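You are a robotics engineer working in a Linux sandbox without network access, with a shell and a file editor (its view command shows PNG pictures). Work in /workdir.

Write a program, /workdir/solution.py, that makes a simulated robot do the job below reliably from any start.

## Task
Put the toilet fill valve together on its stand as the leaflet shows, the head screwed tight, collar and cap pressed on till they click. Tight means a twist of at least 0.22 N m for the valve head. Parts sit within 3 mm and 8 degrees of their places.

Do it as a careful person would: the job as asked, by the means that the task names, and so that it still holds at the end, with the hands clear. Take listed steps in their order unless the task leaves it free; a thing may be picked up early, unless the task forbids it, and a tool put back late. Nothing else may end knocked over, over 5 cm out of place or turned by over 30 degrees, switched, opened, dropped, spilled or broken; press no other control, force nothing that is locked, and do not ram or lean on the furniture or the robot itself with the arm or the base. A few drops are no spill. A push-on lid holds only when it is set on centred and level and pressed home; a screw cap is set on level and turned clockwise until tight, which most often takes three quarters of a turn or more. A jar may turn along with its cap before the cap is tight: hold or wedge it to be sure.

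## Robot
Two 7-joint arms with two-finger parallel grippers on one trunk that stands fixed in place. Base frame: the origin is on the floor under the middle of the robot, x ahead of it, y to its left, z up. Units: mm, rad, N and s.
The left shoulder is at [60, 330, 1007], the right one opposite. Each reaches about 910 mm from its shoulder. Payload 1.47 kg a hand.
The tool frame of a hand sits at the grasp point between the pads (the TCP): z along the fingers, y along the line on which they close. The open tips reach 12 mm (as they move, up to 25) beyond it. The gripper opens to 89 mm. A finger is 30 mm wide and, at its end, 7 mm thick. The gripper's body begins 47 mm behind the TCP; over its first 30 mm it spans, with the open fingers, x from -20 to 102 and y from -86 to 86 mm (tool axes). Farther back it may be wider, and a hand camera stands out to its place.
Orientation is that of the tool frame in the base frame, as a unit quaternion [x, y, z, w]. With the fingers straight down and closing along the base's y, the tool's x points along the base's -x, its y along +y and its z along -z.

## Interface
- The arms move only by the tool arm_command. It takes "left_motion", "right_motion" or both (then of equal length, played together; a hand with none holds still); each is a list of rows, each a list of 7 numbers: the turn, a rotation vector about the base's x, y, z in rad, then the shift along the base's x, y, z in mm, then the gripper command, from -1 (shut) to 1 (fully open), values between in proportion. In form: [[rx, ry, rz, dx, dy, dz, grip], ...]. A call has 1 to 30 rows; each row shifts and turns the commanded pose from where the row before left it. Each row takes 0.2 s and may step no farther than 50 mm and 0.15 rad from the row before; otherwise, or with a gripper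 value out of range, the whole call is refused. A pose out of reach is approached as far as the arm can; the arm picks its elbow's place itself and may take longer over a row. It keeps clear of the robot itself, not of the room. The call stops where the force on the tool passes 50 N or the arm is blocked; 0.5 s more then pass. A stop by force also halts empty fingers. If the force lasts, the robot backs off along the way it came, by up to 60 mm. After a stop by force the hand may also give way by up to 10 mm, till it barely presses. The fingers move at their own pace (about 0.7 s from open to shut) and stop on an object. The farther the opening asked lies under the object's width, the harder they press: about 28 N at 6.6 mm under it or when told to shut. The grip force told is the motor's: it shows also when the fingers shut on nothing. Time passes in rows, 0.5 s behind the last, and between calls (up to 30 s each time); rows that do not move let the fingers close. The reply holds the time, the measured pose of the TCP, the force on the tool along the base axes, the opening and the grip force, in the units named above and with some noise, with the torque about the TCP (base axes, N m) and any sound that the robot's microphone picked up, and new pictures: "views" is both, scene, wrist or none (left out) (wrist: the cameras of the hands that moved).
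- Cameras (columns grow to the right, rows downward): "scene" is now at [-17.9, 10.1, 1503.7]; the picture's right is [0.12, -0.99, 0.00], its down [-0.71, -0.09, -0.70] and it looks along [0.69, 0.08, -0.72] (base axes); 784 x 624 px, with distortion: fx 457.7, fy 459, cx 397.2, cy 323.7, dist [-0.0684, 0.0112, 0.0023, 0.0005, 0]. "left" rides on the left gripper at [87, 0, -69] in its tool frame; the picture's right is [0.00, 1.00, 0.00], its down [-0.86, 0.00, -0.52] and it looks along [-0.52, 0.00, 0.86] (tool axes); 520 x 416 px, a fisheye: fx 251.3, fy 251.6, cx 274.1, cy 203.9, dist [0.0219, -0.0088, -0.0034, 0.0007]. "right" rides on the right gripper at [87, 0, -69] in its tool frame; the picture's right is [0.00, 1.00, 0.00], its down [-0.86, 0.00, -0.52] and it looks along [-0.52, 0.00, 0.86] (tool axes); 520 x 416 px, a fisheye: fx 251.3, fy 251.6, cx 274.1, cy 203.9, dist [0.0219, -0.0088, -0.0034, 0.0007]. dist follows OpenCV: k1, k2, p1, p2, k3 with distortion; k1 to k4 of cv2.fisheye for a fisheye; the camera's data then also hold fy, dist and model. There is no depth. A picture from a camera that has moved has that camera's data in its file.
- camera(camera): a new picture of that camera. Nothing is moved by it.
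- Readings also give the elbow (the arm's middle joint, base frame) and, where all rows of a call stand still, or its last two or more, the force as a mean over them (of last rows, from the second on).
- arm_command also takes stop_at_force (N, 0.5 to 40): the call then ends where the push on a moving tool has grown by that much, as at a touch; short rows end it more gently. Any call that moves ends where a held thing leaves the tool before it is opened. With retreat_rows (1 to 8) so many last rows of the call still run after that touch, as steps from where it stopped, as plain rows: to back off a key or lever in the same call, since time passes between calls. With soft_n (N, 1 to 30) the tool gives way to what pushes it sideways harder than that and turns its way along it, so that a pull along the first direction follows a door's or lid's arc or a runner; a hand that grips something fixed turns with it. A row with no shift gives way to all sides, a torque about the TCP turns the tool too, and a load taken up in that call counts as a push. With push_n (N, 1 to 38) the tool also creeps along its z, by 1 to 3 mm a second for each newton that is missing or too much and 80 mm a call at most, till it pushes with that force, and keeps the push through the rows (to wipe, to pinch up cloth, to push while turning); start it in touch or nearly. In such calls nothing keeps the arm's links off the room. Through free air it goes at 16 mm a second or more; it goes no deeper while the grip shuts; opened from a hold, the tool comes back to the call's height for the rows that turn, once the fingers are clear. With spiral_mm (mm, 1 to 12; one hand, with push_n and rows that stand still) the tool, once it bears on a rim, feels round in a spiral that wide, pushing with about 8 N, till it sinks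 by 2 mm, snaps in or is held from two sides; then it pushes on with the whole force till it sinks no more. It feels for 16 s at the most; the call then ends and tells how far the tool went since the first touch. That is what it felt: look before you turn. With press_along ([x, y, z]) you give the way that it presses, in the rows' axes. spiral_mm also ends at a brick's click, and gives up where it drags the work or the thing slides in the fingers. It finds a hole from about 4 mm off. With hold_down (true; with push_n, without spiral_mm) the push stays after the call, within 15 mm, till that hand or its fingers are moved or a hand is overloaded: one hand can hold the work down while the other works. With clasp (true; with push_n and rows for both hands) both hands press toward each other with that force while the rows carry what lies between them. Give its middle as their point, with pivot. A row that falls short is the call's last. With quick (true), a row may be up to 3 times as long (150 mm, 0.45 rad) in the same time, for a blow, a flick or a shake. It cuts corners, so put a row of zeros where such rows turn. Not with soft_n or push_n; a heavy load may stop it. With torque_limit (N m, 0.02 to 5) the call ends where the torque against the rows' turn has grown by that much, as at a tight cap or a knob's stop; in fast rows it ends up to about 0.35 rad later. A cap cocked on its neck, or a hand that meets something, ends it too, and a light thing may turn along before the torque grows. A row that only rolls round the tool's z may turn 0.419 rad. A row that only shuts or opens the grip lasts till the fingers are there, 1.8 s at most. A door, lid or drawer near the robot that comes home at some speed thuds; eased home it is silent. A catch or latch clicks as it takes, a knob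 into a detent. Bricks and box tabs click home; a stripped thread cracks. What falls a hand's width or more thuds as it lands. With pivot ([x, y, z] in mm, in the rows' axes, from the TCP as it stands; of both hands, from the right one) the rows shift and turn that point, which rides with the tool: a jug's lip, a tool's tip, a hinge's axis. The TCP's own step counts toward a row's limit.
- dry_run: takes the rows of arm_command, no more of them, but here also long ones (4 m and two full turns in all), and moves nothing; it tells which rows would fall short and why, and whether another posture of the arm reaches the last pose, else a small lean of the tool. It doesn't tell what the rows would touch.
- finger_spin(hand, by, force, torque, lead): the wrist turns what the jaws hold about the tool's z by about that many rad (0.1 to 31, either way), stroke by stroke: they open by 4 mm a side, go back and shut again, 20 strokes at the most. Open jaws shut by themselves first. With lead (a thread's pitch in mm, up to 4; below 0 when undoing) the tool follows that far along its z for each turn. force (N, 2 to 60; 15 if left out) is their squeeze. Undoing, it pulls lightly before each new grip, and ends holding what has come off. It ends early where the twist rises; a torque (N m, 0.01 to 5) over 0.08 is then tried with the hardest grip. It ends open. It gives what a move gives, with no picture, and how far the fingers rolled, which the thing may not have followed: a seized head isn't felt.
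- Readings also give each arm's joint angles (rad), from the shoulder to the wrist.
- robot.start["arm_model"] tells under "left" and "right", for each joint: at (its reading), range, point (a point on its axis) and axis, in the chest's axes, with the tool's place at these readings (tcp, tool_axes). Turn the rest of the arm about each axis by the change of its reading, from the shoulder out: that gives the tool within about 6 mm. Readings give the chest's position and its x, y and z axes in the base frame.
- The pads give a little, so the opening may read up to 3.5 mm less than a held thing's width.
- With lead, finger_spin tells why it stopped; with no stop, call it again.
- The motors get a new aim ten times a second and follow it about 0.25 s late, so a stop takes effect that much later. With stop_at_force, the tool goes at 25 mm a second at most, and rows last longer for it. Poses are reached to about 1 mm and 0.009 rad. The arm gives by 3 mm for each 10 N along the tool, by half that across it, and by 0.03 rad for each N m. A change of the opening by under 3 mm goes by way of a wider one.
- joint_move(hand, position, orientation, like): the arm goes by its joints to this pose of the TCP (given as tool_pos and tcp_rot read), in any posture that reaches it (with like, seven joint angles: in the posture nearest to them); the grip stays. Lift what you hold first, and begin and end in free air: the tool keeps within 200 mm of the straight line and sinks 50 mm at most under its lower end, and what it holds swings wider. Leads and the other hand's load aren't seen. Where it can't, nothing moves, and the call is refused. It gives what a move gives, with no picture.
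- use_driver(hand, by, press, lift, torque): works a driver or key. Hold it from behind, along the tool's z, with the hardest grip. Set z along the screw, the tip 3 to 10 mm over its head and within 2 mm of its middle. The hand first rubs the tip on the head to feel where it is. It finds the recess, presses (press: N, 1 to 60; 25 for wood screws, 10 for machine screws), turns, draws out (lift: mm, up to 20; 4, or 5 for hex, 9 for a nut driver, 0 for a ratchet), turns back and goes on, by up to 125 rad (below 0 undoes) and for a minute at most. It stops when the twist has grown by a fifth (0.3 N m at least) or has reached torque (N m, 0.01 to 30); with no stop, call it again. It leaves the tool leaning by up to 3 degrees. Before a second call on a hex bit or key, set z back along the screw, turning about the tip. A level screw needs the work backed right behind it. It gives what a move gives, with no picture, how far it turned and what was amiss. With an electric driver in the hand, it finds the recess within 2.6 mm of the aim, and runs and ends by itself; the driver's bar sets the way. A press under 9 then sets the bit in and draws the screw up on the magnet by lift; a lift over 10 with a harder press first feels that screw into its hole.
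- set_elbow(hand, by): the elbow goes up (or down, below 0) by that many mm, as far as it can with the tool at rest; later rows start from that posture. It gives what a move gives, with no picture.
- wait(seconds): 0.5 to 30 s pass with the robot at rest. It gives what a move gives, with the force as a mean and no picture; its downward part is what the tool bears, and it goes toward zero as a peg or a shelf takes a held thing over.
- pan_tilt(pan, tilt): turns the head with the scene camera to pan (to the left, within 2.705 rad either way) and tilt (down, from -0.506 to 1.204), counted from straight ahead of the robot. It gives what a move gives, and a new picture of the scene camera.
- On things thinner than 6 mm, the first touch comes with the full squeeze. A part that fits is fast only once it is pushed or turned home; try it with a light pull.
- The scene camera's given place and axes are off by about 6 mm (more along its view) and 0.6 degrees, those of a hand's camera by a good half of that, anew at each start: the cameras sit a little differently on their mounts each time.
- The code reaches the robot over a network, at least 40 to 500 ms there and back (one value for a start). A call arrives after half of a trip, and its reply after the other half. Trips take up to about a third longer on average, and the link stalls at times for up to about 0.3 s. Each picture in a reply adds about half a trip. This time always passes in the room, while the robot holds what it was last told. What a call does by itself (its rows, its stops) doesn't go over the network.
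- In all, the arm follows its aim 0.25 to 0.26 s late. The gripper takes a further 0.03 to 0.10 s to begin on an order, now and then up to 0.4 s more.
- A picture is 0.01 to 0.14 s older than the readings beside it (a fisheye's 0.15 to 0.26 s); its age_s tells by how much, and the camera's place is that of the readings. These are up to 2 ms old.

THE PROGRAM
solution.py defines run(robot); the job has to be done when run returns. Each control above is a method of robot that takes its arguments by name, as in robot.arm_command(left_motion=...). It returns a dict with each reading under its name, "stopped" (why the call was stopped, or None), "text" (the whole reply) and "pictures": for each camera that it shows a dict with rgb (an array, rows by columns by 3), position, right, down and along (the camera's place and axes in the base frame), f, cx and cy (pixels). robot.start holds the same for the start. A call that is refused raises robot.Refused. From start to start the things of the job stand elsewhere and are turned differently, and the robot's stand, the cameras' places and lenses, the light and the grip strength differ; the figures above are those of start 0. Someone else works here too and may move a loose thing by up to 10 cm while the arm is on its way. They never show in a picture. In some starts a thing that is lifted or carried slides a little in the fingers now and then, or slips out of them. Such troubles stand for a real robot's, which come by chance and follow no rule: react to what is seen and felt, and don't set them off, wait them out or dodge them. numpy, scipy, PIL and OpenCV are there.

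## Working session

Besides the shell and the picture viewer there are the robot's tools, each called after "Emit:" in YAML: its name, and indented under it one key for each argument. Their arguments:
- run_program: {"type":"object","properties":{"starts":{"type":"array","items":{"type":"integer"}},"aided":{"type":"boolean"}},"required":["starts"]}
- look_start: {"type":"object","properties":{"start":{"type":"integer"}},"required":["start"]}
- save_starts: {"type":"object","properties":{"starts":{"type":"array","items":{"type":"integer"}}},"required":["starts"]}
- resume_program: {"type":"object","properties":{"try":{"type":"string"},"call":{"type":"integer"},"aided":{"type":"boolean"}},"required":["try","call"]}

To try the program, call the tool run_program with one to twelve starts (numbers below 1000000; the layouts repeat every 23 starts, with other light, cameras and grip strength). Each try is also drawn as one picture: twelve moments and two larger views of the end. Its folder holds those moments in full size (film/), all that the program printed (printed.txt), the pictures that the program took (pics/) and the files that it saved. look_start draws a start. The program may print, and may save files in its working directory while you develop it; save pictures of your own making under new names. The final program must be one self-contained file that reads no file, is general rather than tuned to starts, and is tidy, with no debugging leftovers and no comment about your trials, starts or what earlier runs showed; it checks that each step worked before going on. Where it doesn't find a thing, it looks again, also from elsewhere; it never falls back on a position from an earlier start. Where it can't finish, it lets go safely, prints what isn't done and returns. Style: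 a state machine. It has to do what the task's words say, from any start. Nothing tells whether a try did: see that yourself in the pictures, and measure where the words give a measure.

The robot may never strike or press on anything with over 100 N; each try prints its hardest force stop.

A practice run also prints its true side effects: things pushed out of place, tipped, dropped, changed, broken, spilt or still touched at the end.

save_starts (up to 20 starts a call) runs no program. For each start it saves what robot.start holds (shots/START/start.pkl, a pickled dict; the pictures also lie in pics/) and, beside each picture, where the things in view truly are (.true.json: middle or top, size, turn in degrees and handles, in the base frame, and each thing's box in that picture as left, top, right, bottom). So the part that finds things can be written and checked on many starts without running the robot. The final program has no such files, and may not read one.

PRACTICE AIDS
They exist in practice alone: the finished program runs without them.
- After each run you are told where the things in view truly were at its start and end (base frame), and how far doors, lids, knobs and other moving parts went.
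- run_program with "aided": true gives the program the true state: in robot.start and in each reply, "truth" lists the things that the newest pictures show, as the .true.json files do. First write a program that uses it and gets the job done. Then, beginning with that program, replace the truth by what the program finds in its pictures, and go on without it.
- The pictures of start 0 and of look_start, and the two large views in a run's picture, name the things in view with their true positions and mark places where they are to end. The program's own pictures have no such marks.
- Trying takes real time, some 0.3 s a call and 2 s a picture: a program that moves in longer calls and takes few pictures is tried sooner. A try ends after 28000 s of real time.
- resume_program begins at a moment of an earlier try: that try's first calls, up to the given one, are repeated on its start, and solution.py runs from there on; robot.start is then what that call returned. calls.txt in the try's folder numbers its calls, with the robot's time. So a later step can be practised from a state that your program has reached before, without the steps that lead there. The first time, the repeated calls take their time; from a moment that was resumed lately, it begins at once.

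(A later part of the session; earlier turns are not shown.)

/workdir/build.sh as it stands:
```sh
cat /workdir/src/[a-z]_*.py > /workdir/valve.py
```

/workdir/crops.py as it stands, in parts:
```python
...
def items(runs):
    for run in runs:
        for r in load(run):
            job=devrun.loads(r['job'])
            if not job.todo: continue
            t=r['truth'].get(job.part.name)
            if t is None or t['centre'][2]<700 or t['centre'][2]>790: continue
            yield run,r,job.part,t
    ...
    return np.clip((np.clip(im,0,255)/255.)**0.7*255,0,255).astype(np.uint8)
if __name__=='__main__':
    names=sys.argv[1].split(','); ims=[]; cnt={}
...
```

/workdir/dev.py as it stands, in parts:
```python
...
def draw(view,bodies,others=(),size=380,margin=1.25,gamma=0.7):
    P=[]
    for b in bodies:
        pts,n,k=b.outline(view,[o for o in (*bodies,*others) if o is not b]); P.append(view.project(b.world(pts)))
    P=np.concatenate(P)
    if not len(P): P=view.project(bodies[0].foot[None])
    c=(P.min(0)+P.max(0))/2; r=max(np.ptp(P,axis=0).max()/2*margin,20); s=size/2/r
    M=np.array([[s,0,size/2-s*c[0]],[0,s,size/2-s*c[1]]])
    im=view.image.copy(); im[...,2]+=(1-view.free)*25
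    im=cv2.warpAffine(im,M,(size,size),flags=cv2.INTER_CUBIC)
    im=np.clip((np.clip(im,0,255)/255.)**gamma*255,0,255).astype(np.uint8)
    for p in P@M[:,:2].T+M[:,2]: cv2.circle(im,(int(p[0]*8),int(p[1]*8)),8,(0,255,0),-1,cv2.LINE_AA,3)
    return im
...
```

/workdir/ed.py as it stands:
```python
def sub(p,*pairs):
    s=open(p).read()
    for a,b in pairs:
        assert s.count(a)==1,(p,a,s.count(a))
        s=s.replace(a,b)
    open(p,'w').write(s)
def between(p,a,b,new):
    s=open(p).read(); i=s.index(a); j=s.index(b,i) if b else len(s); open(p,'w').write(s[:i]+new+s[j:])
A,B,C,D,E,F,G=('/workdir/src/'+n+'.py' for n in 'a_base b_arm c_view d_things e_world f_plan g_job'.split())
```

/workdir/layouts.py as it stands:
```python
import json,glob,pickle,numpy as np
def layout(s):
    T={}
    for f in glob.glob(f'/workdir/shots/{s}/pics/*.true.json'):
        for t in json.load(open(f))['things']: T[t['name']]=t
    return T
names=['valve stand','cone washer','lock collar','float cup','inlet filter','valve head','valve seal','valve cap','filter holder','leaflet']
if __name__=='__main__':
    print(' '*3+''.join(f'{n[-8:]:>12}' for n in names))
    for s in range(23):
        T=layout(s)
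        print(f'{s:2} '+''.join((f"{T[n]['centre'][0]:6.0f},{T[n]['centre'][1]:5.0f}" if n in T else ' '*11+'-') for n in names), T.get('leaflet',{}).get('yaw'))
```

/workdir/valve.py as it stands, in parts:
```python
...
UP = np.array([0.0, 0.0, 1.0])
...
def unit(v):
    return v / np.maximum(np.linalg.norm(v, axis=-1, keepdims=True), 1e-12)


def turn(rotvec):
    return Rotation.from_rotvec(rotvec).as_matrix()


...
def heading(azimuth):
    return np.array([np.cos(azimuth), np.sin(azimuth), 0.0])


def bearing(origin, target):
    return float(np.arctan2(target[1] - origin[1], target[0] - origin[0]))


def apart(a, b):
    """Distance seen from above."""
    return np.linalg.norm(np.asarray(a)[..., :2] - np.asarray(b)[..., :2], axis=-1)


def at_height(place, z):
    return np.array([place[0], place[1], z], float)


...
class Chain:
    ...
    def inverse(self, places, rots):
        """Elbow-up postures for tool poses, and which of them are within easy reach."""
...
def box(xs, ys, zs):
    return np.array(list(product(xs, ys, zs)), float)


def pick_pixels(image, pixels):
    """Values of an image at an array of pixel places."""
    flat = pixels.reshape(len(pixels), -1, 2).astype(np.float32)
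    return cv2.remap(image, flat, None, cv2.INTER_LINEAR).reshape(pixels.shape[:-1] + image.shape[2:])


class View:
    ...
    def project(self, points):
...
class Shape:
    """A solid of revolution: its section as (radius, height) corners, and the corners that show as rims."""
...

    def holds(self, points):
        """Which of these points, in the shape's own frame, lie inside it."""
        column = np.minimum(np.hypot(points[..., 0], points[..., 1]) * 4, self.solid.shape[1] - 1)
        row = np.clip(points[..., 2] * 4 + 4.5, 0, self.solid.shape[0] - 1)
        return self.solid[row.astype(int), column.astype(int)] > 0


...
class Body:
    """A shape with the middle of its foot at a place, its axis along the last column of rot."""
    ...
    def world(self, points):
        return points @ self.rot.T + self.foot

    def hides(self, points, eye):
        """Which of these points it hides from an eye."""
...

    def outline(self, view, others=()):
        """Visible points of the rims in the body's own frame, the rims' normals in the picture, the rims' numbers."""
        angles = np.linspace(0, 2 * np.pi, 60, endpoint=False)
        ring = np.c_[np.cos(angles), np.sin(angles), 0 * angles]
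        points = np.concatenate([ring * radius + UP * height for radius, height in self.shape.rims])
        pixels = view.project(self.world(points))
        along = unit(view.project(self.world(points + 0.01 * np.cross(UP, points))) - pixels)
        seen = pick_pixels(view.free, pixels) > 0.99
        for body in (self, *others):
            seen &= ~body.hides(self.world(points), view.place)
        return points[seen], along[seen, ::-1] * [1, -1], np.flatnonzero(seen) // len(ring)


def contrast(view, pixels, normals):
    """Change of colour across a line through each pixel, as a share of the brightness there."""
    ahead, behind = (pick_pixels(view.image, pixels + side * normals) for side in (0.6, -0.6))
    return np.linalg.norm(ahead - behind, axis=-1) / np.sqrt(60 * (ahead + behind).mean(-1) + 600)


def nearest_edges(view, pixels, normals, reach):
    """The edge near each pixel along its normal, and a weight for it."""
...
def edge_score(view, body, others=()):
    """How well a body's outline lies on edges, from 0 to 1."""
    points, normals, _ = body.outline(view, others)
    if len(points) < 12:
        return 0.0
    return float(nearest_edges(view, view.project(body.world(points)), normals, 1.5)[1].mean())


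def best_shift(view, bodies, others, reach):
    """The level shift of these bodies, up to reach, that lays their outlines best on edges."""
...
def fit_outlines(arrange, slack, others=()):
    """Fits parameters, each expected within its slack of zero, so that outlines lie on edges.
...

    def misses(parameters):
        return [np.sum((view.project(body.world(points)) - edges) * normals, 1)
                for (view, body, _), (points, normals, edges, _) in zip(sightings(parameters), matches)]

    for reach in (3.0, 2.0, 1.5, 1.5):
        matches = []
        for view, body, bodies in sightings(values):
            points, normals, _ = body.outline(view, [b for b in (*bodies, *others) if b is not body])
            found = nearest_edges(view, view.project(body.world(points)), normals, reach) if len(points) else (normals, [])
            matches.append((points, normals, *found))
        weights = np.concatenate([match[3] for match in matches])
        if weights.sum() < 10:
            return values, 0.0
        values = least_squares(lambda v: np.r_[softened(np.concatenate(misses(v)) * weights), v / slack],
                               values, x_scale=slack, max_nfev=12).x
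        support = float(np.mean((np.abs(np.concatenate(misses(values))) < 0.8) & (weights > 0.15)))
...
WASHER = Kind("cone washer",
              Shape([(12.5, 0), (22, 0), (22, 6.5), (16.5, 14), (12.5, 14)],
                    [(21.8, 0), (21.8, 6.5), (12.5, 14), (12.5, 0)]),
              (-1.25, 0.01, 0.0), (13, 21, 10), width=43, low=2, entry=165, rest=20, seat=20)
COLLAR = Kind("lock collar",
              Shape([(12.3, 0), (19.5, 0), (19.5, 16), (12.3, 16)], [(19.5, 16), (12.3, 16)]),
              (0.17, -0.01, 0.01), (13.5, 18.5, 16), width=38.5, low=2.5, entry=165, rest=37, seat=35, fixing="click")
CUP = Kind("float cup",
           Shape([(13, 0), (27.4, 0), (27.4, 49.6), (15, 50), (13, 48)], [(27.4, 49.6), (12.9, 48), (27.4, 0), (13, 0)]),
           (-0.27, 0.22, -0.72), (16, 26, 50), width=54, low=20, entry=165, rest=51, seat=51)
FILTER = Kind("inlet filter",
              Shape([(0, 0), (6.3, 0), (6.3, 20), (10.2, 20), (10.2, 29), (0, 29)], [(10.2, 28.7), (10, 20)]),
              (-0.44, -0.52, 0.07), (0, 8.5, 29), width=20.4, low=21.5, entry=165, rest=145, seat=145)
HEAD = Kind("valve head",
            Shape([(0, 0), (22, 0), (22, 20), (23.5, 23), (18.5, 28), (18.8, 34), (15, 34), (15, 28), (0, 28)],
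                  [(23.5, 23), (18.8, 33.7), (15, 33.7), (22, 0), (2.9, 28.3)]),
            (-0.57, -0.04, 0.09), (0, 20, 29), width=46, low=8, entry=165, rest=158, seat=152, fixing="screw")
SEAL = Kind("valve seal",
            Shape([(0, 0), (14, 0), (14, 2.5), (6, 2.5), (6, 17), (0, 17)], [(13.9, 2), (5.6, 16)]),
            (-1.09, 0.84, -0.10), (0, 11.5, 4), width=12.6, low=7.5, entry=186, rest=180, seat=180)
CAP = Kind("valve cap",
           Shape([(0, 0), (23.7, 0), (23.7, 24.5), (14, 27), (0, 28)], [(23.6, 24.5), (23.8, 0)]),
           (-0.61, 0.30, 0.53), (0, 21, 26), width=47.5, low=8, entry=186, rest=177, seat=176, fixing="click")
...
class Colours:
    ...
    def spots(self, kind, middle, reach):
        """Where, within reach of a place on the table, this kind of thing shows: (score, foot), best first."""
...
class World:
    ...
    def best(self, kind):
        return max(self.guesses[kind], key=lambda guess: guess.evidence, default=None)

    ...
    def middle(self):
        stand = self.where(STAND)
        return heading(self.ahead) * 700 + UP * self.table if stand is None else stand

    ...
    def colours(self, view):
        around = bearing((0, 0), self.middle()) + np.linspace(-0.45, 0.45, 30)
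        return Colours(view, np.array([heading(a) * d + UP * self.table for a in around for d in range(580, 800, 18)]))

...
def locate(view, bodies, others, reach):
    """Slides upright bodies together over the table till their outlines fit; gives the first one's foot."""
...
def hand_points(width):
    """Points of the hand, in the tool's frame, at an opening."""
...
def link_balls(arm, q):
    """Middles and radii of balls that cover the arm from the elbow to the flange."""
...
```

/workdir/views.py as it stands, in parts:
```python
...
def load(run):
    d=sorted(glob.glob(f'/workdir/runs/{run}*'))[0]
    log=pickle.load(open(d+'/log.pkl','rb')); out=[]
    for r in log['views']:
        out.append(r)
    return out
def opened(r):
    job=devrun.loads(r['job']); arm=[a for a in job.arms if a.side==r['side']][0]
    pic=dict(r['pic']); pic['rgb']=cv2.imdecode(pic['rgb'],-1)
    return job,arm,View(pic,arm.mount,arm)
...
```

View /workdir/m.png

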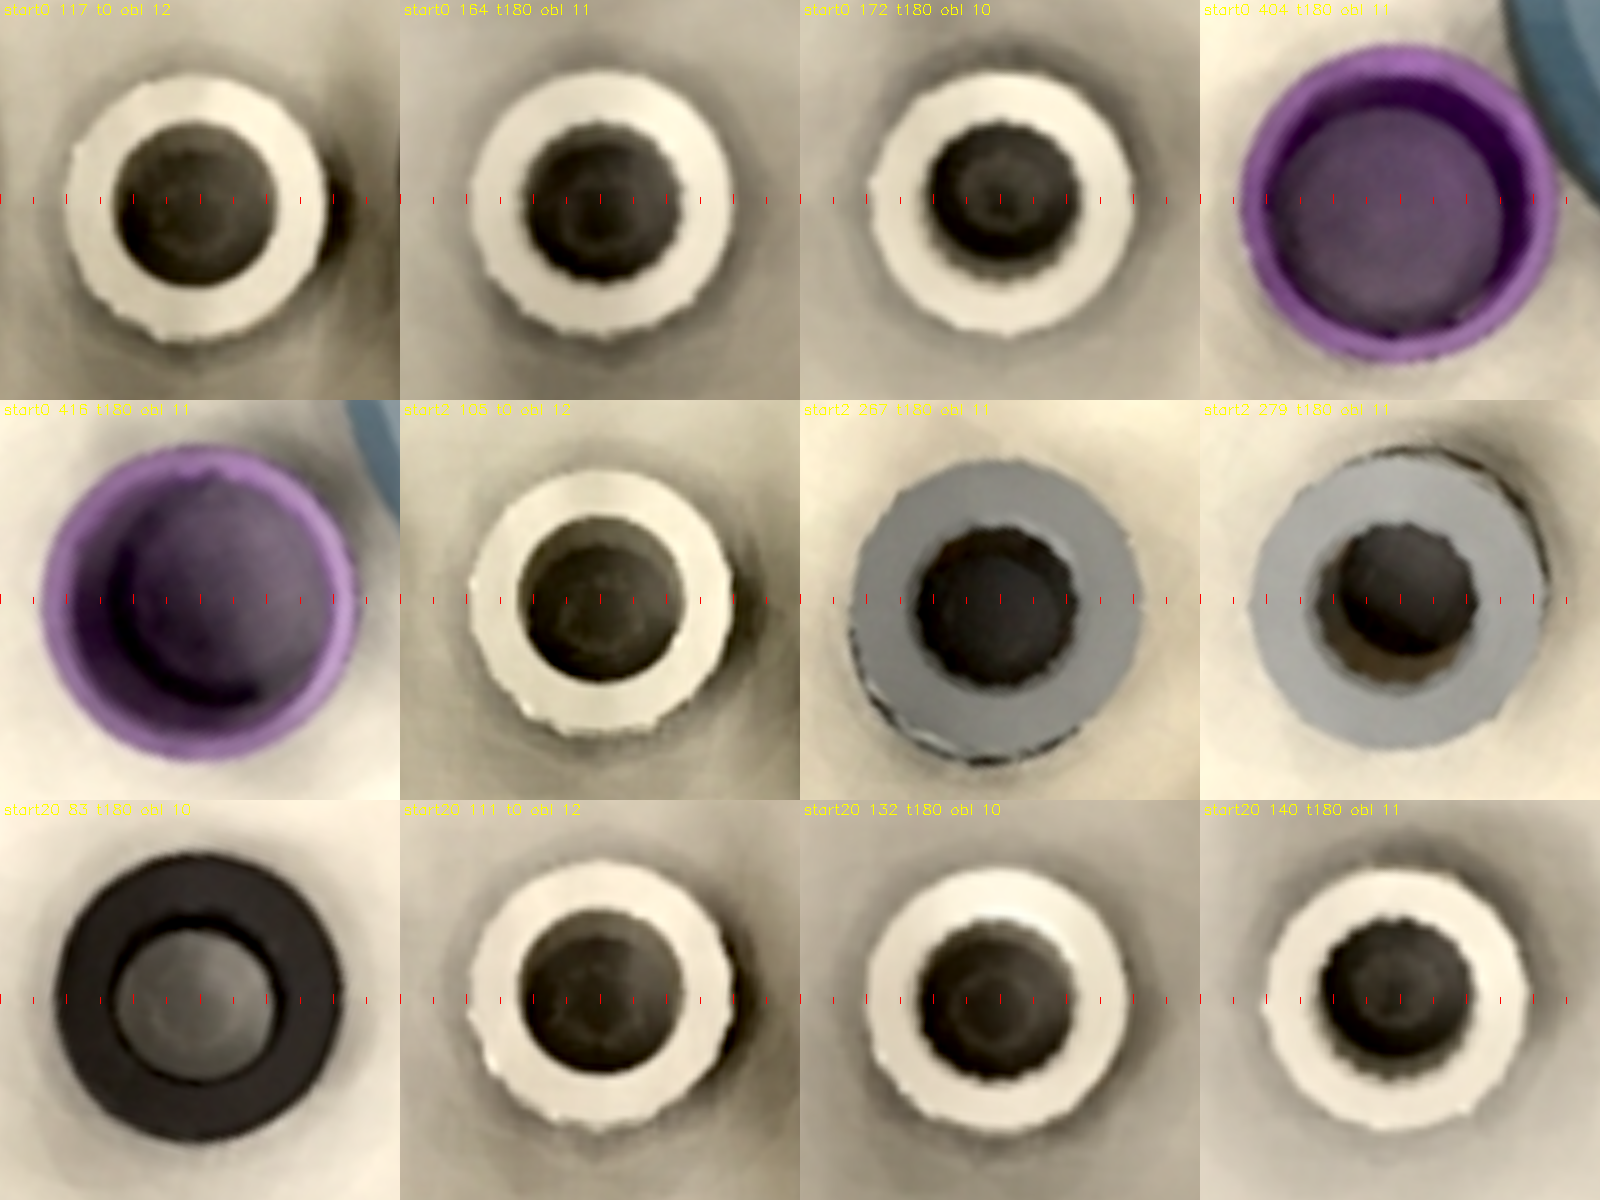

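```bash
cd /workdir; cp -r src src_v1; python - <<'E'
from ed import *
sub(C,('''    def holds(self, points):
        """Which of these points, in the shape's own frame, lie inside it."""
''','''    def rim_lines(self):
        """Points on the rims, and the rims' directions there."""
        ring = np.array([heading(angle) for angle in np.linspace(0, 2 * np.pi, 60, endpoint=False)])
        points = np.concatenate([ring * radius + UP * height for radius, height in self.rims])
        return points, np.cross(UP, points)

    def side_lines(self, eye):
        """Points on the lines where an eye sees the outer walls end, and the lines' directions."""
        points, ways = [np.zeros((0, 3))], [np.zeros((0, 3))]
        for (radius, height), (wider, higher) in zip(self.section, np.diff(self.section, axis=0)):
            grazing = (radius + wider * (eye[2] - height) / max(higher, 1)) / np.hypot(*eye[:2])
            for side in (1, -1) if higher > 5 and abs(grazing) < 0.9 else ():
                out = heading(bearing((0, 0), eye) + side * np.arccos(grazing))
                shares = np.linspace(0.1, 0.9, int(higher / 1.5))[:, None]
                points.append(out * (radius + wider * shares) + UP * (height + higher * shares))
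                ways.append(out * wider + UP * higher + 0 * shares)
        return np.concatenate(points), np.concatenate(ways)

    def holds(self, points):
        """Which of these points, in the shape's own frame, lie inside it."""
'''))
between(C,'    def outline(self, view, others=()):','def contrast','''    def lowest(self):
        """The height of its lowest point."""
        rise = self.rot[2, 2]
        return self.foot[2] + (self.shape.section @ [-np.sqrt(max(1 - rise ** 2, 0)), rise]).min()

    def outline(self, view, others=()):
        """Visible points of its edges, in its own frame, and the edges' normals in the picture."""
        points, ways = self.shape.rim_lines()
        if abs(self.rot[2, 2]) < 0.9:
            points, ways = map(np.concatenate, zip((points, ways), self.shape.side_lines((view.place - self.foot) @ self.rot)))
        pixels = view.project(self.world(points))
        along = unit(view.project(self.world(points + 0.01 * ways)) - pixels)
        seen = pick_pixels(view.free, pixels) > 0.99
        for body in (self, *others):
            seen &= ~body.hides(self.world(points), view.place)
        return points[seen], along[seen, ::-1] * [1, -1]


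''')
sub(C,('    points, normals, _ = body.outline(view, others)\n    if len(points) < 12:\n        return 0.0','    points, normals = body.outline(view, others)\n    if len(points) < 12:\n        return 0.0'),
('            points, normals, _ = body.outline(view, [b','            points, normals = body.outline(view, [b'))
E
sed -i 's/pts,n,k=b.outline/pts,n=b.outline/' dev.py; sh build.sh
cat > pose1.py <<'E'
from crops import *
import time
PI=np.pi
SH={
 WASHER:Shape([(12.5, 0), (22, 0), (22, 6.5), (16.5, 14), (12.5, 14)],[(21.8, 0), (21.8, 6.5), (12.5, 14), (12.5, 0)]),
 COLLAR:Shape([(12.3, 0), (19.5, 0), (19.5, 16), (12.3, 16)], [(19.5, 16), (12.3, 16),(19.5,0),(12,0)]),
 CUP:CUP.shape,
 FILTER:Shape([(0, 0), (6.3, 0), (6.3, 20), (10.2, 20), (10.2, 29), (0, 29)], [(10.2, 28.7), (10, 20),(6,0)]),
 HEAD:Shape([(0,18),(12.3,18),(12.3, 0), (22, 0), (22, 20), (23.5, 23), (18.5, 28), (18.8, 34), (15, 34), (15, 28), (0, 28)],[(23.5, 23), (18.8, 33.7), (15, 33.7), (22, 0), (2.9, 28.3),(12.3,0)]),
 SEAL:Shape([(0, 0), (14, 0), (14, 2.5), (6, 2.5), (6, 17), (0, 17)], [(13.9, 2), (5.6, 16),(13.9,0)]),
 CAP:Shape([(0,22),(20.3,22),(20.3, 0), (23.7, 0), (23.7, 24.5), (14, 27), (0, 28)], [(23.6, 24.5), (23.8, 0),(20.3,0)])}
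LEAN={WASHER:1.57,COLLAR:1.57,CUP:1.57,FILTER:1.38,HEAD:1.5,SEAL:2.11,CAP:1.57}
WAIST={WASHER:4,COLLAR:8,CUP:25,FILTER:24.5,HEAD:16,SEAL:1.5,CAP:12}
PAINT={FILTER:Shape([(0,20),(10.2,20),(10.2,29),(0,29)],[])}
def resting(k,place,lean,yaw):
    rot=turn(UP*yaw)@turn([0,lean,0]); b=Body(SH[k],place-rot[:,2]*WAIST[k],rot); b.foot=b.foot+UP*(place[2]-b.lowest()); return b
def overlap(col,k,b):
    view=col.view; mid=b.world(UP*WAIST[k]); size=np.hypot(b.shape.radius,b.shape.height/2)+8
    way=unit(mid-view.place); a=unit(np.cross(way,view.axes[1])); g=np.linspace(-size,size,36)*(1+size/np.linalg.norm(mid-view.place))
    P=box(g,g,[size])@np.array([a,np.cross(way,a),way])+mid
    px=view.project(P); like=pick_pixels(col.likeness[k],px); ins=Body(PAINT.get(k,b.shape),b.foot,b.rot).hides(P,view.place)*pick_pixels(view.free,px)
    return np.minimum(like,ins).sum()/(np.maximum(like,ins).sum()+1)
def edges(view,b):
    p,n=b.outline(view)
    if len(p)<12: return -1
    px=view.project(b.world(p)); e,w=nearest_edges(view,px,n,1.5)
    close=np.exp(-0.5*np.sum((e-px)**2,1)/0.6**2); ds=np.hypot(p[:,0],p[:,1])/b.shape.radius/60
    return np.sum((w*close-0.3)*ds)
def teeth(view,b):
    a=np.linspace(0,2*np.pi,128,endpoint=False); ring=np.c_[np.cos(a),np.sin(a),0*a]; r=SH and b.shape.rims[:,0].min()
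    z=b.shape.height if b.rot[2,2]>0 else 0
    I=np.array([pick_pixels(view.image,view.project(b.world(ring*rr+UP*z))).mean(1) for rr in (r-0.7,r,r+0.7)]).mean(0)
    F=np.abs(np.fft.rfft(I))/64; return F[16],np.sqrt(np.mean(F[[12,13,14,18,19,20]]**2))
def classify(col,k,place):
    view=col.view; hyp=[]
    for lean,yaw in [(0,0),(PI,0)]+[(LEAN[k],y) for y in np.arange(16)*PI/8]:
        p=place+best_shift(view,[resting(k,place,lean,yaw)],(),12); b=resting(k,p,lean,yaw)
        hyp.append((edges(view,b)+overlap(col,k,b),p,lean,yaw))
    out=[]
    for s,p,lean,yaw in hyp[:2]+sorted(hyp[2:],key=lambda h:-h[0])[:4]:
        v,sup=fit_outlines(lambda v:[(view,[resting(k,p+[*v[:2],0],lean,yaw+v[2])])],[4,4,0.25]); p=p+[*v[:2],0]; b=resting(k,p,lean,yaw+v[2])
        out.append((edges(view,b),overlap(col,k,b),p,lean,yaw+v[2],b))
    return out
if __name__=='__main__':
    names=sys.argv[1].split(',')
    for run,r,k,t in items(sys.argv[2:]):
        if k.name.split()[-1] not in names: continue
        job,arm,view=opened(r); d=np.linalg.norm(view.place-t['centre'])
        if d>340 or (t['tilt']==0 and d>250): continue
        col=job.world.colours(view); c=at_height(t['centre'],job.world.table); t0=time.time()
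        sp=[(round(s,2),int(apart(f,c))) for s,f in col.spots(k,job.world.middle(),560)]
        place=min([f for s,f in col.spots(k,job.world.middle(),560)]+[c+[30,0,0]],key=lambda f:apart(f,c))
        o=classify(col,k,place); side=max(o[2:],key=lambda h:h[0]+h[1]); best=max(o,key=lambda h:h[0]+h[1])
        ok=abs(np.degrees(best[3])-t['tilt'])<15
        print(run[4:],r['n'],k.name.split()[-1],'tilt',t['tilt'],f'd={d:.0f} obl={np.degrees(np.arccos(unit(view.place-c)[2])):.0f}','ok ' if ok else 'BAD',' '.join(f'{h[0]:5.2f}+{h[1]:.2f}' for h in (o[0],o[1],side)),f'yaw={side[4]%(2*PI):.2f} err={apart(best[5].world(UP*k.shape.height/2),c):.1f}',sp[:2],np.round(teeth(view,o[0][5]),1) if k in(COLLAR,CUP) else '',f'{time.time()-t0:.1f}s')
E
export OMP_NUM_THREADS=1; (python pose1.py washer,collar,cup 033_start0 033_start2 033_start20 > /tmp/a.txt 2>&1 &  python pose1.py filter,head,seal,cap 033_start0 033_start2 033_start20 > /tmp/b.txt 2>&1; wait); sort -s -k3,3 /tmp/a.txt /tmp/b.txt
```

```text
start0 378 cap tilt 0 d=171 obl=1 ok   0.54+0.94 -0.20+0.94  0.01+0.60 yaw=5.88 err=0.7 [(0.97, 0), (0.17, 228)]  0.8s
start0 398 cap tilt 180 d=298 obl=6 ok   0.33+0.78  0.70+0.78  0.28+0.58 yaw=5.56 err=1.2 [(0.81, 2), (0.21, 372)]  0.8s
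start0 404 cap tilt 180 d=190 obl=9 ok   0.23+0.76  0.80+0.79  0.05+0.62 yaw=2.77 err=0.8 [(0.8, 4), (0.17, 214)]  0.8s
start0 410 cap tilt 180 d=295 obl=6 ok   0.55+0.66  0.92+0.67  0.20+0.56 yaw=5.54 err=1.0 [(0.65, 2)]  0.9s
start0 416 cap tilt 180 d=187 obl=10 ok   0.36+0.53  0.71+0.56  0.01+0.45 yaw=5.87 err=0.6 [(0.5, 4), (0.16, 206)]  0.8s
start2 370 cap tilt 0 d=170 obl=1 ok   0.52+0.95 -0.39+0.95 -0.14+0.61 yaw=3.12 err=0.7 [(0.98, 1)]  0.8s
start2 393 cap tilt 0 d=169 obl=11 ok   0.60+0.95 -0.33+0.94 -0.14+0.69 yaw=2.70 err=0.6 [(0.98, 0), (0.31, 656)]  0.9s
start2 419 cap tilt 180 d=296 obl=6 ok   0.30+0.74  0.80+0.75  0.23+0.59 yaw=2.01 err=1.0 [(0.75, 2), (0.16, 377)]  0.9s
start2 425 cap tilt 180 d=186 obl=9 ok   0.32+0.66  0.90+0.69  0.15+0.54 yaw=1.92 err=1.0 [(0.68, 4), (0.19, 597)]  0.9s
start2 431 cap tilt 180 d=293 obl=6 ok   0.54+0.63  0.97+0.64  0.26+0.47 yaw=4.68 err=1.2 [(0.6, 2), (0.19, 352)]  0.9s
start2 437 cap tilt 180 d=182 obl=10 ok   0.30+0.51  0.74+0.54  0.11+0.43 yaw=5.10 err=1.2 [(0.47, 4), (0.16, 300)]  0.9s
start2 443 cap tilt 180 d=267 obl=18 ok   0.63+0.55  1.03+0.55  0.24+0.46 yaw=5.88 err=0.9 [(0.53, 5)]  1.0s
start2 449 cap tilt 180 d=166 obl=29 ok   0.25+0.49  1.00+0.50  0.19+0.42 yaw=0.01 err=1.3 [(0.42, 8)]  0.9s
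start20 365 cap tilt 0 d=171 obl=1 ok   0.62+0.95 -0.33+0.94 -0.11+0.62 yaw=1.60 err=1.3 [(0.98, 0)]  0.7s
start20 389 cap tilt 0 d=170 obl=9 ok   0.64+0.94 -0.31+0.93 -0.17+0.70 yaw=2.77 err=1.3 [(0.98, 0), (0.27, 717)]  0.8s
start20 414 cap tilt 180 d=300 obl=6 ok   0.29+0.76  0.90+0.77  0.27+0.56 yaw=5.54 err=0.8 [(0.77, 2), (0.29, 470)]  0.7s
start20 418 cap tilt 180 d=192 obl=9 ok   0.20+0.73  0.82+0.76  0.08+0.56 yaw=3.57 err=0.9 [(0.75, 4), (0.19, 703)]  0.7s
start20 423 cap tilt 180 d=298 obl=7 ok   0.51+0.69  0.80+0.71  0.34+0.52 yaw=2.30 err=0.9 [(0.68, 1), (0.25, 450)]  0.8s
start20 428 cap tilt 180 d=189 obl=10 ok   0.35+0.60  0.69+0.63  0.06+0.50 yaw=5.11 err=0.8 [(0.57, 4)]  0.8s
start20 434 cap tilt 180 d=274 obl=19 ok   0.59+0.56  0.85+0.55  0.26+0.48 yaw=2.73 err=1.0 [(0.52, 6)]  0.8s
start20 439 cap tilt 180 d=174 obl=29 ok   0.36+0.49  0.99+0.50  0.20+0.42 yaw=5.52 err=0.7 [(0.41, 8)]  0.8s
start0 117 collar tilt 0 d=172 obl=11 ok   0.96+0.70  0.81+0.70 -0.10+0.27 yaw=3.89 err=1.1 [(0.81, 0), (0.47, 242)] [0.4 0.5] 1.0s
start0 138 collar tilt 0 d=173 obl=12 ok   0.85+0.74  0.61+0.73 -0.12+0.29 yaw=0.36 err=0.6 [(0.87, 1), (0.5, 716)] [0.6 0.5] 1.0s
start0 160 collar tilt 180 d=305 obl=6 ok   1.14+0.76  1.25+0.75  0.16+0.21 yaw=5.46 err=0.4 [(0.85, 1), (0.68, 80)] [0.6 1. ] 1.0s
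start0 164 collar tilt 180 d=196 obl=10 ok   0.96+0.60  1.11+0.60  0.07+0.16 yaw=1.58 err=0.4 [(0.55, 1), (0.48, 202)] [0.7 2.2] 1.0s
start0 168 collar tilt 180 d=302 obl=6 ok   1.15+0.77  1.26+0.76  0.35+0.20 yaw=4.27 err=0.9 [(0.9, 1), (0.58, 282)] [0.3 0.9] 1.0s
start0 172 collar tilt 180 d=193 obl=9 ok   0.97+0.72  1.16+0.72  0.18+0.25 yaw=2.30 err=0.6 [(0.87, 1), (0.5, 105)] [0.8 2.1] 1.0s
start0 176 collar tilt 180 d=277 obl=18 ok   0.98+0.61  1.12+0.61  0.19+0.30 yaw=3.17 err=0.6 [(0.9, 1), (0.57, 199)] [0.5 1.2] 1.0s
start0 180 collar tilt 180 d=176 obl=29 ok   0.85+0.49  0.95+0.49  0.03+0.41 yaw=3.47 err=0.7 [(0.9, 1), (0.45, 181)] [0.7 2.3] 1.0s
start2 105 collar tilt 0 d=168 obl=11 ok   0.98+0.70  0.82+0.70 -0.08+0.30 yaw=3.55 err=0.2 [(0.81, 1), (0.6, 832)] [0.8 0.7] 1.0s
start2 128 collar tilt 0 d=171 obl=12 ok   0.90+0.58  0.69+0.58 -0.02+0.20 yaw=3.58 err=0.9 [(0.7, 1), (0.45, 250)] [0.3 0.4] 1.0s
start20 111 collar tilt 0 d=173 obl=11 ok   1.00+0.74  0.83+0.74 -0.01+0.28 yaw=0.78 err=1.3 [(0.89, 0), (0.53, 188)] [0.6 0.5] 1.0s
start20 128 collar tilt 180 d=307 obl=6 ok   1.20+0.82  1.30+0.81  0.36+0.22 yaw=1.56 err=1.0 [(0.9, 0), (0.63, 218)] [0.9 1.6] 1.0s
start20 132 collar tilt 180 d=198 obl=10 ok   1.01+0.75  1.11+0.75  0.00+0.27 yaw=0.78 err=0.5 [(0.83, 0), (0.61, 632)] [1.2 3. ] 1.0s
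start20 136 collar tilt 180 d=304 obl=6 ok   1.23+0.77  1.32+0.76  0.21+0.20 yaw=1.60 err=0.9 [(0.89, 0), (0.65, 218)] [0.3 1.6] 0.9s
start20 140 collar tilt 180 d=195 obl=10 ok   0.94+0.73  1.10+0.73  0.22+0.26 yaw=2.28 err=0.6 [(0.86, 0), (0.57, 216)] [0.5 3.5] 0.9s
start20 144 collar tilt 180 d=279 obl=19 ok   1.07+0.59  1.16+0.59  0.24+0.30 yaw=3.18 err=0.7 [(0.87, 0), (0.63, 179)] [1.1 1.9] 1.0s
start20 148 collar tilt 180 d=178 obl=29 ok   0.92+0.46  1.00+0.46  0.16+0.33 yaw=6.01 err=0.4 [(0.83, 0), (0.6, 160)] [1.6 3.7] 0.9s
start0 191 cup tilt 0 d=171 obl=10 ok   0.86+0.69  0.76+0.69  0.00+0.54 yaw=0.47 err=0.6 [(0.79, 1)] [0.  0.3] 0.9s
start2 152 cup tilt 0 d=170 obl=10 ok   0.79+0.63  0.67+0.63 -0.08+0.49 yaw=1.35 err=1.5 [(0.71, 2)] [0.3 0.4] 0.8s
start2 172 cup tilt 90 d=281 obl=6 ok  -0.31+0.37 -0.14+0.44  0.81+0.92 yaw=0.98 err=0.3 [(0.82, 1)] [0.3 0.6] 0.8s
start2 178 cup tilt 90 d=172 obl=9 ok  -0.21+0.45 -0.18+0.45  0.87+0.90 yaw=4.11 err=0.4 [(0.85, 2)] [0.4 0.7] 0.8s
start2 184 cup tilt 90 d=277 obl=6 ok  -0.21+0.42 -0.19+0.42  1.18+0.88 yaw=2.54 err=2.6 [(0.9, 1)] [0.4 0.2] 1.1s
start2 190 cup tilt 90 d=169 obl=9 ok  -0.24+0.42 -0.28+0.43  0.19+0.86 yaw=0.90 err=1.0 [(0.88, 4)] [0.3 0.3] 1.0s
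start20 159 cup tilt 0 d=174 obl=9 ok   0.94+0.81  0.83+0.81 -0.07+0.65 yaw=5.43 err=0.7 [(0.89, 1)] [0.3 0.4] 0.8s
start20 183 cup tilt 0 d=173 obl=9 ok   0.94+0.75  0.89+0.75 -0.12+0.58 yaw=5.13 err=1.1 [(0.88, 0)] [0.3 0.4] 0.8s
start20 209 cup tilt 90 d=287 obl=6 ok  -0.24+0.47 -0.24+0.47  1.04+0.92 yaw=2.98 err=1.0 [(0.89, 0), (0.37, 563)] [0.2 0.3] 0.7s
start20 215 cup tilt 90 d=177 obl=9 ok  -0.21+0.73 -0.21+0.72  1.06+0.93 yaw=6.12 err=1.1 [(0.91, 0)] [1.1 1. ] 0.8s
start20 221 cup tilt 90 d=284 obl=6 ok  -0.30+0.69 -0.31+0.70  1.34+0.90 yaw=2.99 err=1.1 [(0.91, 0), (0.3, 284)] [0.1 0.6] 0.9s
start20 227 cup tilt 90 d=175 obl=10 ok  -0.19+0.70 -0.22+0.70  1.31+0.90 yaw=6.13 err=0.8 [(0.88, 0)] [0.5 0.8] 0.9s
start0 215 filter tilt 0 d=183 obl=11 ok   0.75+0.92  0.12+0.77 -0.03+0.61 yaw=3.55 err=0.7 [(0.99, 0)]  0.9s
start0 235 filter tilt 79 d=304 obl=7 ok   0.14+0.58  0.19+0.61  0.96+0.78 yaw=3.60 err=1.3 [(0.72, 11), (0.18, 428)]  0.8s
start0 241 filter tilt 79 d=194 obl=10 ok   0.07+0.54  0.05+0.66  0.96+0.79 yaw=3.60 err=1.4 [(0.72, 11)]  0.9s
start0 247 filter tilt 79 d=300 obl=6 ok   0.24+0.00  0.33+0.02  0.82+0.79 yaw=3.58 err=1.2 [(0.59, 9), (0.17, 348)]  0.9s
start0 253 filter tilt 79 d=192 obl=9 ok   0.23+0.05  0.07+0.01  0.74+0.84 yaw=3.59 err=1.4 [(0.59, 7)]  0.9s
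start0 259 filter tilt 79 d=276 obl=18 ok   0.21+0.01  0.26+0.00  0.77+0.74 yaw=3.57 err=0.9 [(0.61, 5)]  0.9s
start0 265 filter tilt 79 d=175 obl=29 ok   0.06+0.30  0.05+0.06  0.88+0.60 yaw=3.57 err=1.6 [(0.61, 3)]  0.9s
start2 201 filter tilt 0 d=180 obl=10 ok   0.67+0.92  0.13+0.76 -0.15+0.65 yaw=2.72 err=0.6 [(0.98, 0)]  0.8s
start2 220 filter tilt 79 d=300 obl=6 ok   0.25+0.61  0.24+0.66  0.84+0.84 yaw=1.65 err=1.1 [(0.72, 11)]  0.9s
start2 225 filter tilt 79 d=191 obl=10 ok   0.05+0.55  0.12+0.68  0.97+0.86 yaw=1.68 err=0.4 [(0.73, 11)]  0.9s
start2 230 filter tilt 79 d=297 obl=6 ok   0.32+0.04  0.36+0.01  0.91+0.78 yaw=1.68 err=0.6 [(0.63, 8)]  0.9s
start2 234 filter tilt 79 d=188 obl=10 ok   0.24+0.04  0.01+0.00  0.80+0.87 yaw=1.69 err=0.2 [(0.6, 5)]  0.9s
start20 238 filter tilt 0 d=186 obl=10 ok   0.68+0.92  0.10+0.78 -0.18+0.62 yaw=2.78 err=0.8 [(0.99, 0)]  0.9s
start20 256 filter tilt 180 d=301 obl=6 ok   0.64+0.20  0.94+0.23  0.36+0.13 yaw=1.53 err=1.1 [(0.24, 7), (0.17, 566)]  0.9s
start20 260 filter tilt 180 d=192 obl=10 ok  -0.03+0.23  0.70+0.28  0.06+0.33 yaw=3.02 err=1.0 [(0.29, 6)]  0.9s
start20 265 filter tilt 180 d=298 obl=6 ok   0.61+0.15  0.94+0.16  0.41+0.12 yaw=5.99 err=0.8 [(0.18, 6)]  0.9s
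start20 270 filter tilt 180 d=189 obl=10 ok  -0.14+0.21  0.58+0.25  0.16+0.27 yaw=0.02 err=1.2 [(0.26, 6)]  0.8s
start20 275 filter tilt 180 d=273 obl=19 BAD -0.05+0.09 -0.23+0.01 -0.07+0.02 yaw=5.95 err=15.6 []  0.8s
start20 280 filter tilt 180 d=173 obl=29 ok   0.08+0.13  0.89+0.22  0.26+0.22 yaw=5.95 err=0.9 [(0.23, 14)]  0.8s
start0 276 head tilt 0 d=168 obl=1 ok   1.15+0.74  0.48+0.75 -0.01+0.62 yaw=3.15 err=0.6 [(0.78, 1)]  0.9s
start0 297 head tilt 0 d=167 obl=11 ok   0.90+0.76  0.39+0.75 -0.02+0.64 yaw=4.70 err=0.9 [(0.79, 1)]  1.1s
start2 243 head tilt 0 d=164 obl=11 ok   1.05+0.75  0.38+0.76  0.03+0.65 yaw=4.71 err=0.5 [(0.79, 1)]  1.1s
start2 261 head tilt 180 d=291 obl=6 ok  -0.17+0.36  0.56+0.56  0.05+0.45 yaw=3.51 err=1.3 [(0.56, 1), (0.33, 190)]  1.0s
start2 267 head tilt 180 d=183 obl=9 ok   0.18+0.67  0.90+0.69 -0.05+0.60 yaw=4.35 err=1.1 [(0.7, 2), (0.24, 186)]  1.2s
start2 273 head tilt 180 d=289 obl=6 ok  -0.00+0.27  0.93+0.47  0.18+0.40 yaw=4.33 err=1.0 [(0.48, 1), (0.32, 232)]  1.1s
start2 279 head tilt 180 d=179 obl=9 ok  -0.22+0.24  0.82+0.49 -0.00+0.35 yaw=1.95 err=0.8 [(0.48, 3), (0.37, 63)]  1.1s
start2 285 head tilt 180 d=263 obl=18 ok   0.47+0.39  1.10+0.38  0.19+0.36 yaw=2.35 err=1.1 [(0.42, 1), (0.31, 265)]  1.2s
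start2 291 head tilt 180 d=165 obl=29 ok  -0.11+0.21  0.87+0.35  0.02+0.23 yaw=0.79 err=0.7 [(0.39, 3), (0.17, 194)]  1.3s
start20 291 head tilt 0 d=167 obl=10 ok   1.11+0.76  0.36+0.77 -0.04+0.69 yaw=2.36 err=0.8 [(0.81, 1)]  1.0s
start0 326 seal tilt 0 d=177 obl=1 ok   0.81+0.95 -0.46+0.84  0.05+0.73 yaw=5.10 err=0.7 [(0.99, 0)]  0.8s
start0 348 seal tilt 0 d=177 obl=1 ok   0.87+0.94 -0.43+0.85  0.04+0.72 yaw=5.09 err=0.3 [(0.98, 0)]  0.8s
start2 302 seal tilt 0 d=177 obl=2 ok   0.79+0.94  0.05+0.80  0.03+0.73 yaw=0.43 err=0.2 [(0.78, 1)]  0.7s
start2 326 seal tilt 0 d=173 obl=10 ok   0.96+0.94 -0.37+0.84  0.11+0.81 yaw=2.43 err=0.5 [(0.98, 1)]  0.8s
start2 348 seal tilt 121 d=300 obl=6 ok   0.31+0.73  0.36+0.68  0.86+0.87 yaw=5.37 err=0.5 [(0.94, 3)]  0.8s
start2 352 seal tilt 121 d=191 obl=10 ok   0.16+0.76  0.25+0.70  0.92+0.91 yaw=5.34 err=0.5 [(0.96, 3)]  0.8s
start2 356 seal tilt 121 d=297 obl=6 ok   0.33+0.68  0.24+0.63  0.82+0.84 yaw=5.35 err=0.4 [(0.83, 3)]  0.9s
start2 360 seal tilt 121 d=188 obl=10 ok   0.20+0.68  0.06+0.61  0.71+0.86 yaw=5.35 err=0.6 [(0.82, 3)]  0.8s
start20 314 seal tilt 0 d=175 obl=10 ok   0.70+0.94 -0.26+0.86  0.07+0.79 yaw=6.27 err=0.8 [(0.98, 1), (0.15, 515)]  0.7s
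start20 336 seal tilt 0 d=175 obl=10 ok   0.69+0.94 -0.25+0.86 -0.01+0.84 yaw=0.81 err=1.2 [(0.98, 1), (0.16, 485)]  0.7s
start0 70 washer tilt 0 d=170 obl=12 ok   0.84+0.81  0.52+0.80 -0.03+0.29 yaw=3.92 err=0.9 [(0.93, 1), (0.16, 400)]  0.9s
start0 88 washer tilt 180 d=304 obl=6 ok   0.69+0.66  0.85+0.72  0.09+0.34 yaw=1.96 err=1.4 [(0.79, 1), (0.37, 629)]  0.9s
start0 94 washer tilt 180 d=195 obl=10 ok   0.72+0.72  1.06+0.79 -0.02+0.34 yaw=3.12 err=1.8 [(0.9, 1), (0.19, 159)]  0.9s
start0 100 washer tilt 180 d=302 obl=6 ok   1.07+0.71  1.29+0.75  0.32+0.27 yaw=3.63 err=1.7 [(0.95, 1), (0.46, 255)]  1.0s
start0 106 washer tilt 180 d=192 obl=9 ok   0.77+0.64  1.19+0.70  0.13+0.27 yaw=3.58 err=1.6 [(0.95, 1), (0.64, 277)]  0.9s
start2 57 washer tilt 0 d=167 obl=11 ok   0.72+0.70  0.49+0.71 -0.04+0.38 yaw=2.74 err=0.5 [(0.93, 1), (0.26, 262)]  1.0s
start2 80 washer tilt 0 d=166 obl=11 ok   0.69+0.69  0.49+0.71 -0.11+0.41 yaw=2.37 err=0.5 [(0.94, 1), (0.18, 226)]  1.0s
start20 64 washer tilt 0 d=172 obl=11 ok   0.85+0.79  0.52+0.80 -0.03+0.33 yaw=1.61 err=0.5 [(0.91, 1), (0.22, 148)]  1.0s
start20 79 washer tilt 180 d=307 obl=6 ok   1.05+0.74  1.13+0.76  0.02+0.32 yaw=5.54 err=0.6 [(0.94, 0)]  1.0s
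start20 83 washer tilt 180 d=198 obl=9 ok   0.90+0.73  1.23+0.79 -0.05+0.32 yaw=1.60 err=0.6 [(0.96, 0), (0.23, 648)]  1.0s
start20 87 washer tilt 180 d=305 obl=6 ok   1.13+0.71  1.30+0.73  0.17+0.30 yaw=0.85 err=0.8 [(0.94, 0), (0.39, 138)]  1.0s
start20 91 washer tilt 180 d=196 obl=10 ok   0.64+0.67  1.06+0.73  0.21+0.24 yaw=2.01 err=0.9 [(0.95, 0), (0.23, 294)]  1.0s
start20 96 washer tilt 180 d=279 obl=19 ok   0.81+0.67  1.02+0.70  0.13+0.47 yaw=3.08 err=0.8 [(0.93, 0), (0.44, 398)]  1.0s
start20 101 washer tilt 180 d=180 obl=29 ok   0.36+0.52  0.84+0.59  0.15+0.54 yaw=0.00 err=1.2 [(0.86, 0), (0.32, 110)]  1.0s
```

```bash
cd /workdir; export OMP_NUM_THREADS=1; python - <<'E'
from pose1 import *
for run,r,k,t in items(['033_start0','033_start20']):
    if k is not COLLAR: continue
    job,arm,view=opened(r); d=np.linalg.norm(view.place-t['centre'])
    if d>230: continue
    c=at_height(t['centre'],job.world.table); f,s=locate(view,[Body(COLLAR.shape,c)],(),4)
    a=np.linspace(0,2*np.pi,128,endpoint=False); ring=np.c_[np.cos(a),np.sin(a),0*a]
    I=np.array([pick_pixels(view.image,view.project(f+ring*rr+UP*16)).mean(1) for rr in (11.4,12,12.6)]).mean(0)
    print(r['n'],t['tilt'],(np.abs(np.fft.rfft(I))/64)[14:26].round(1))
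print(arm.chain.low,arm.chain.high)
r=[r for r in load('028_start6') if r['n']==79][0]; job,arm,view=opened(r)
for z in (806,795,774,767):
    q,e=arm.chain.inverse(at_height(arm.place,z),arm.rot); b,rad=link_balls(arm,q)
    H=hand_points(57)@arm.rot.T+at_height(arm.place,z); S=np.array([699,-78,740.])
    print(z,q[0],'hand-tube',(apart(H,S)-12)[H[:,2]<905].min().round(),'balls',np.hypot(apart(b[0],S)-12,np.maximum(b[0,:,2]-905,0)).round()-rad)
E
ls runs/028_start6/film; grep -c . runs/028_start6/calls.txt
```

```text
117 0 [0.7 0.4 0.6 0.8 0.3 0.2 0.1 0.3 0.4 0.3 0.4 0.4]
138 0 [0.2 0.5 0.7 0.4 0.6 0.1 0.1 0.6 0.2 0.2 0.3 0.3]
164 180 [0.4 0.2 0.6 0.8 5.7 0.6 0.2 0.5 0.2 0.5 0.4 0.4]
172 180 [0.7 0.6 0.9 0.4 5.4 0.7 0.4 0.6 0.3 0.2 0.4 0.1]
180 180 [1.  0.2 0.7 1.2 5.6 1.9 0.6 0.4 0.3 0.5 0.2 0.8]
111 0 [0.6 0.1 0.6 1.  0.9 0.2 0.7 0.4 0.6 0.5 0.4 0.8]
132 180 [1.1 0.5 1.3 0.2 7.8 1.2 0.4 0.5 0.7 0.5 0.3 0.9]
140 180 [1.1 1.1 0.6 1.2 8.4 1.7 1.4 0.3 1.1 0.5 0.3 0.4]
148 180 [1.9 1.1 1.6 1.9 8.2 2.6 1.2 0.2 0.3 0.7 0.2 0.2]
[-3.05 -2.02 -3.05 -0.05 -3.05 -1.66 -3.05] [3.05 2.06 3.05 3.16 3.05 3.11 3.05]
806 [ 0.47  1.3   0.    0.85 -0.02  0.14  0.02] hand-tube 20.0 balls [ 26.  51.  97. 134.  73. 162. 226. 302. 371.]
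795 [ 0.47  1.33  0.    0.83 -0.02  0.14  0.02] hand-tube 20.0 balls [ 25.  46.  96. 134.  73. 160. 224. 299. 367.]
774 [ 0.47  1.39  0.    0.77 -0.02  0.13  0.02] hand-tube 20.0 balls [ 25.  40.  96. 134.  73. 158. 220. 294. 362.]
767 [ 0.47  1.42  0.    0.74 -0.02  0.13  0.02] hand-tube 20.0 balls [ 25.  39.  96. 134.  73. 158. 219. 293. 361.]
00_0s.png
01_32s.png
02_54s.png
03_93s.png
04_139s.png
05_200s.png
06_250s.png
07_353s.png
08_486s.png
09_635s.png
10_706s.png
11_804s.png
447
```

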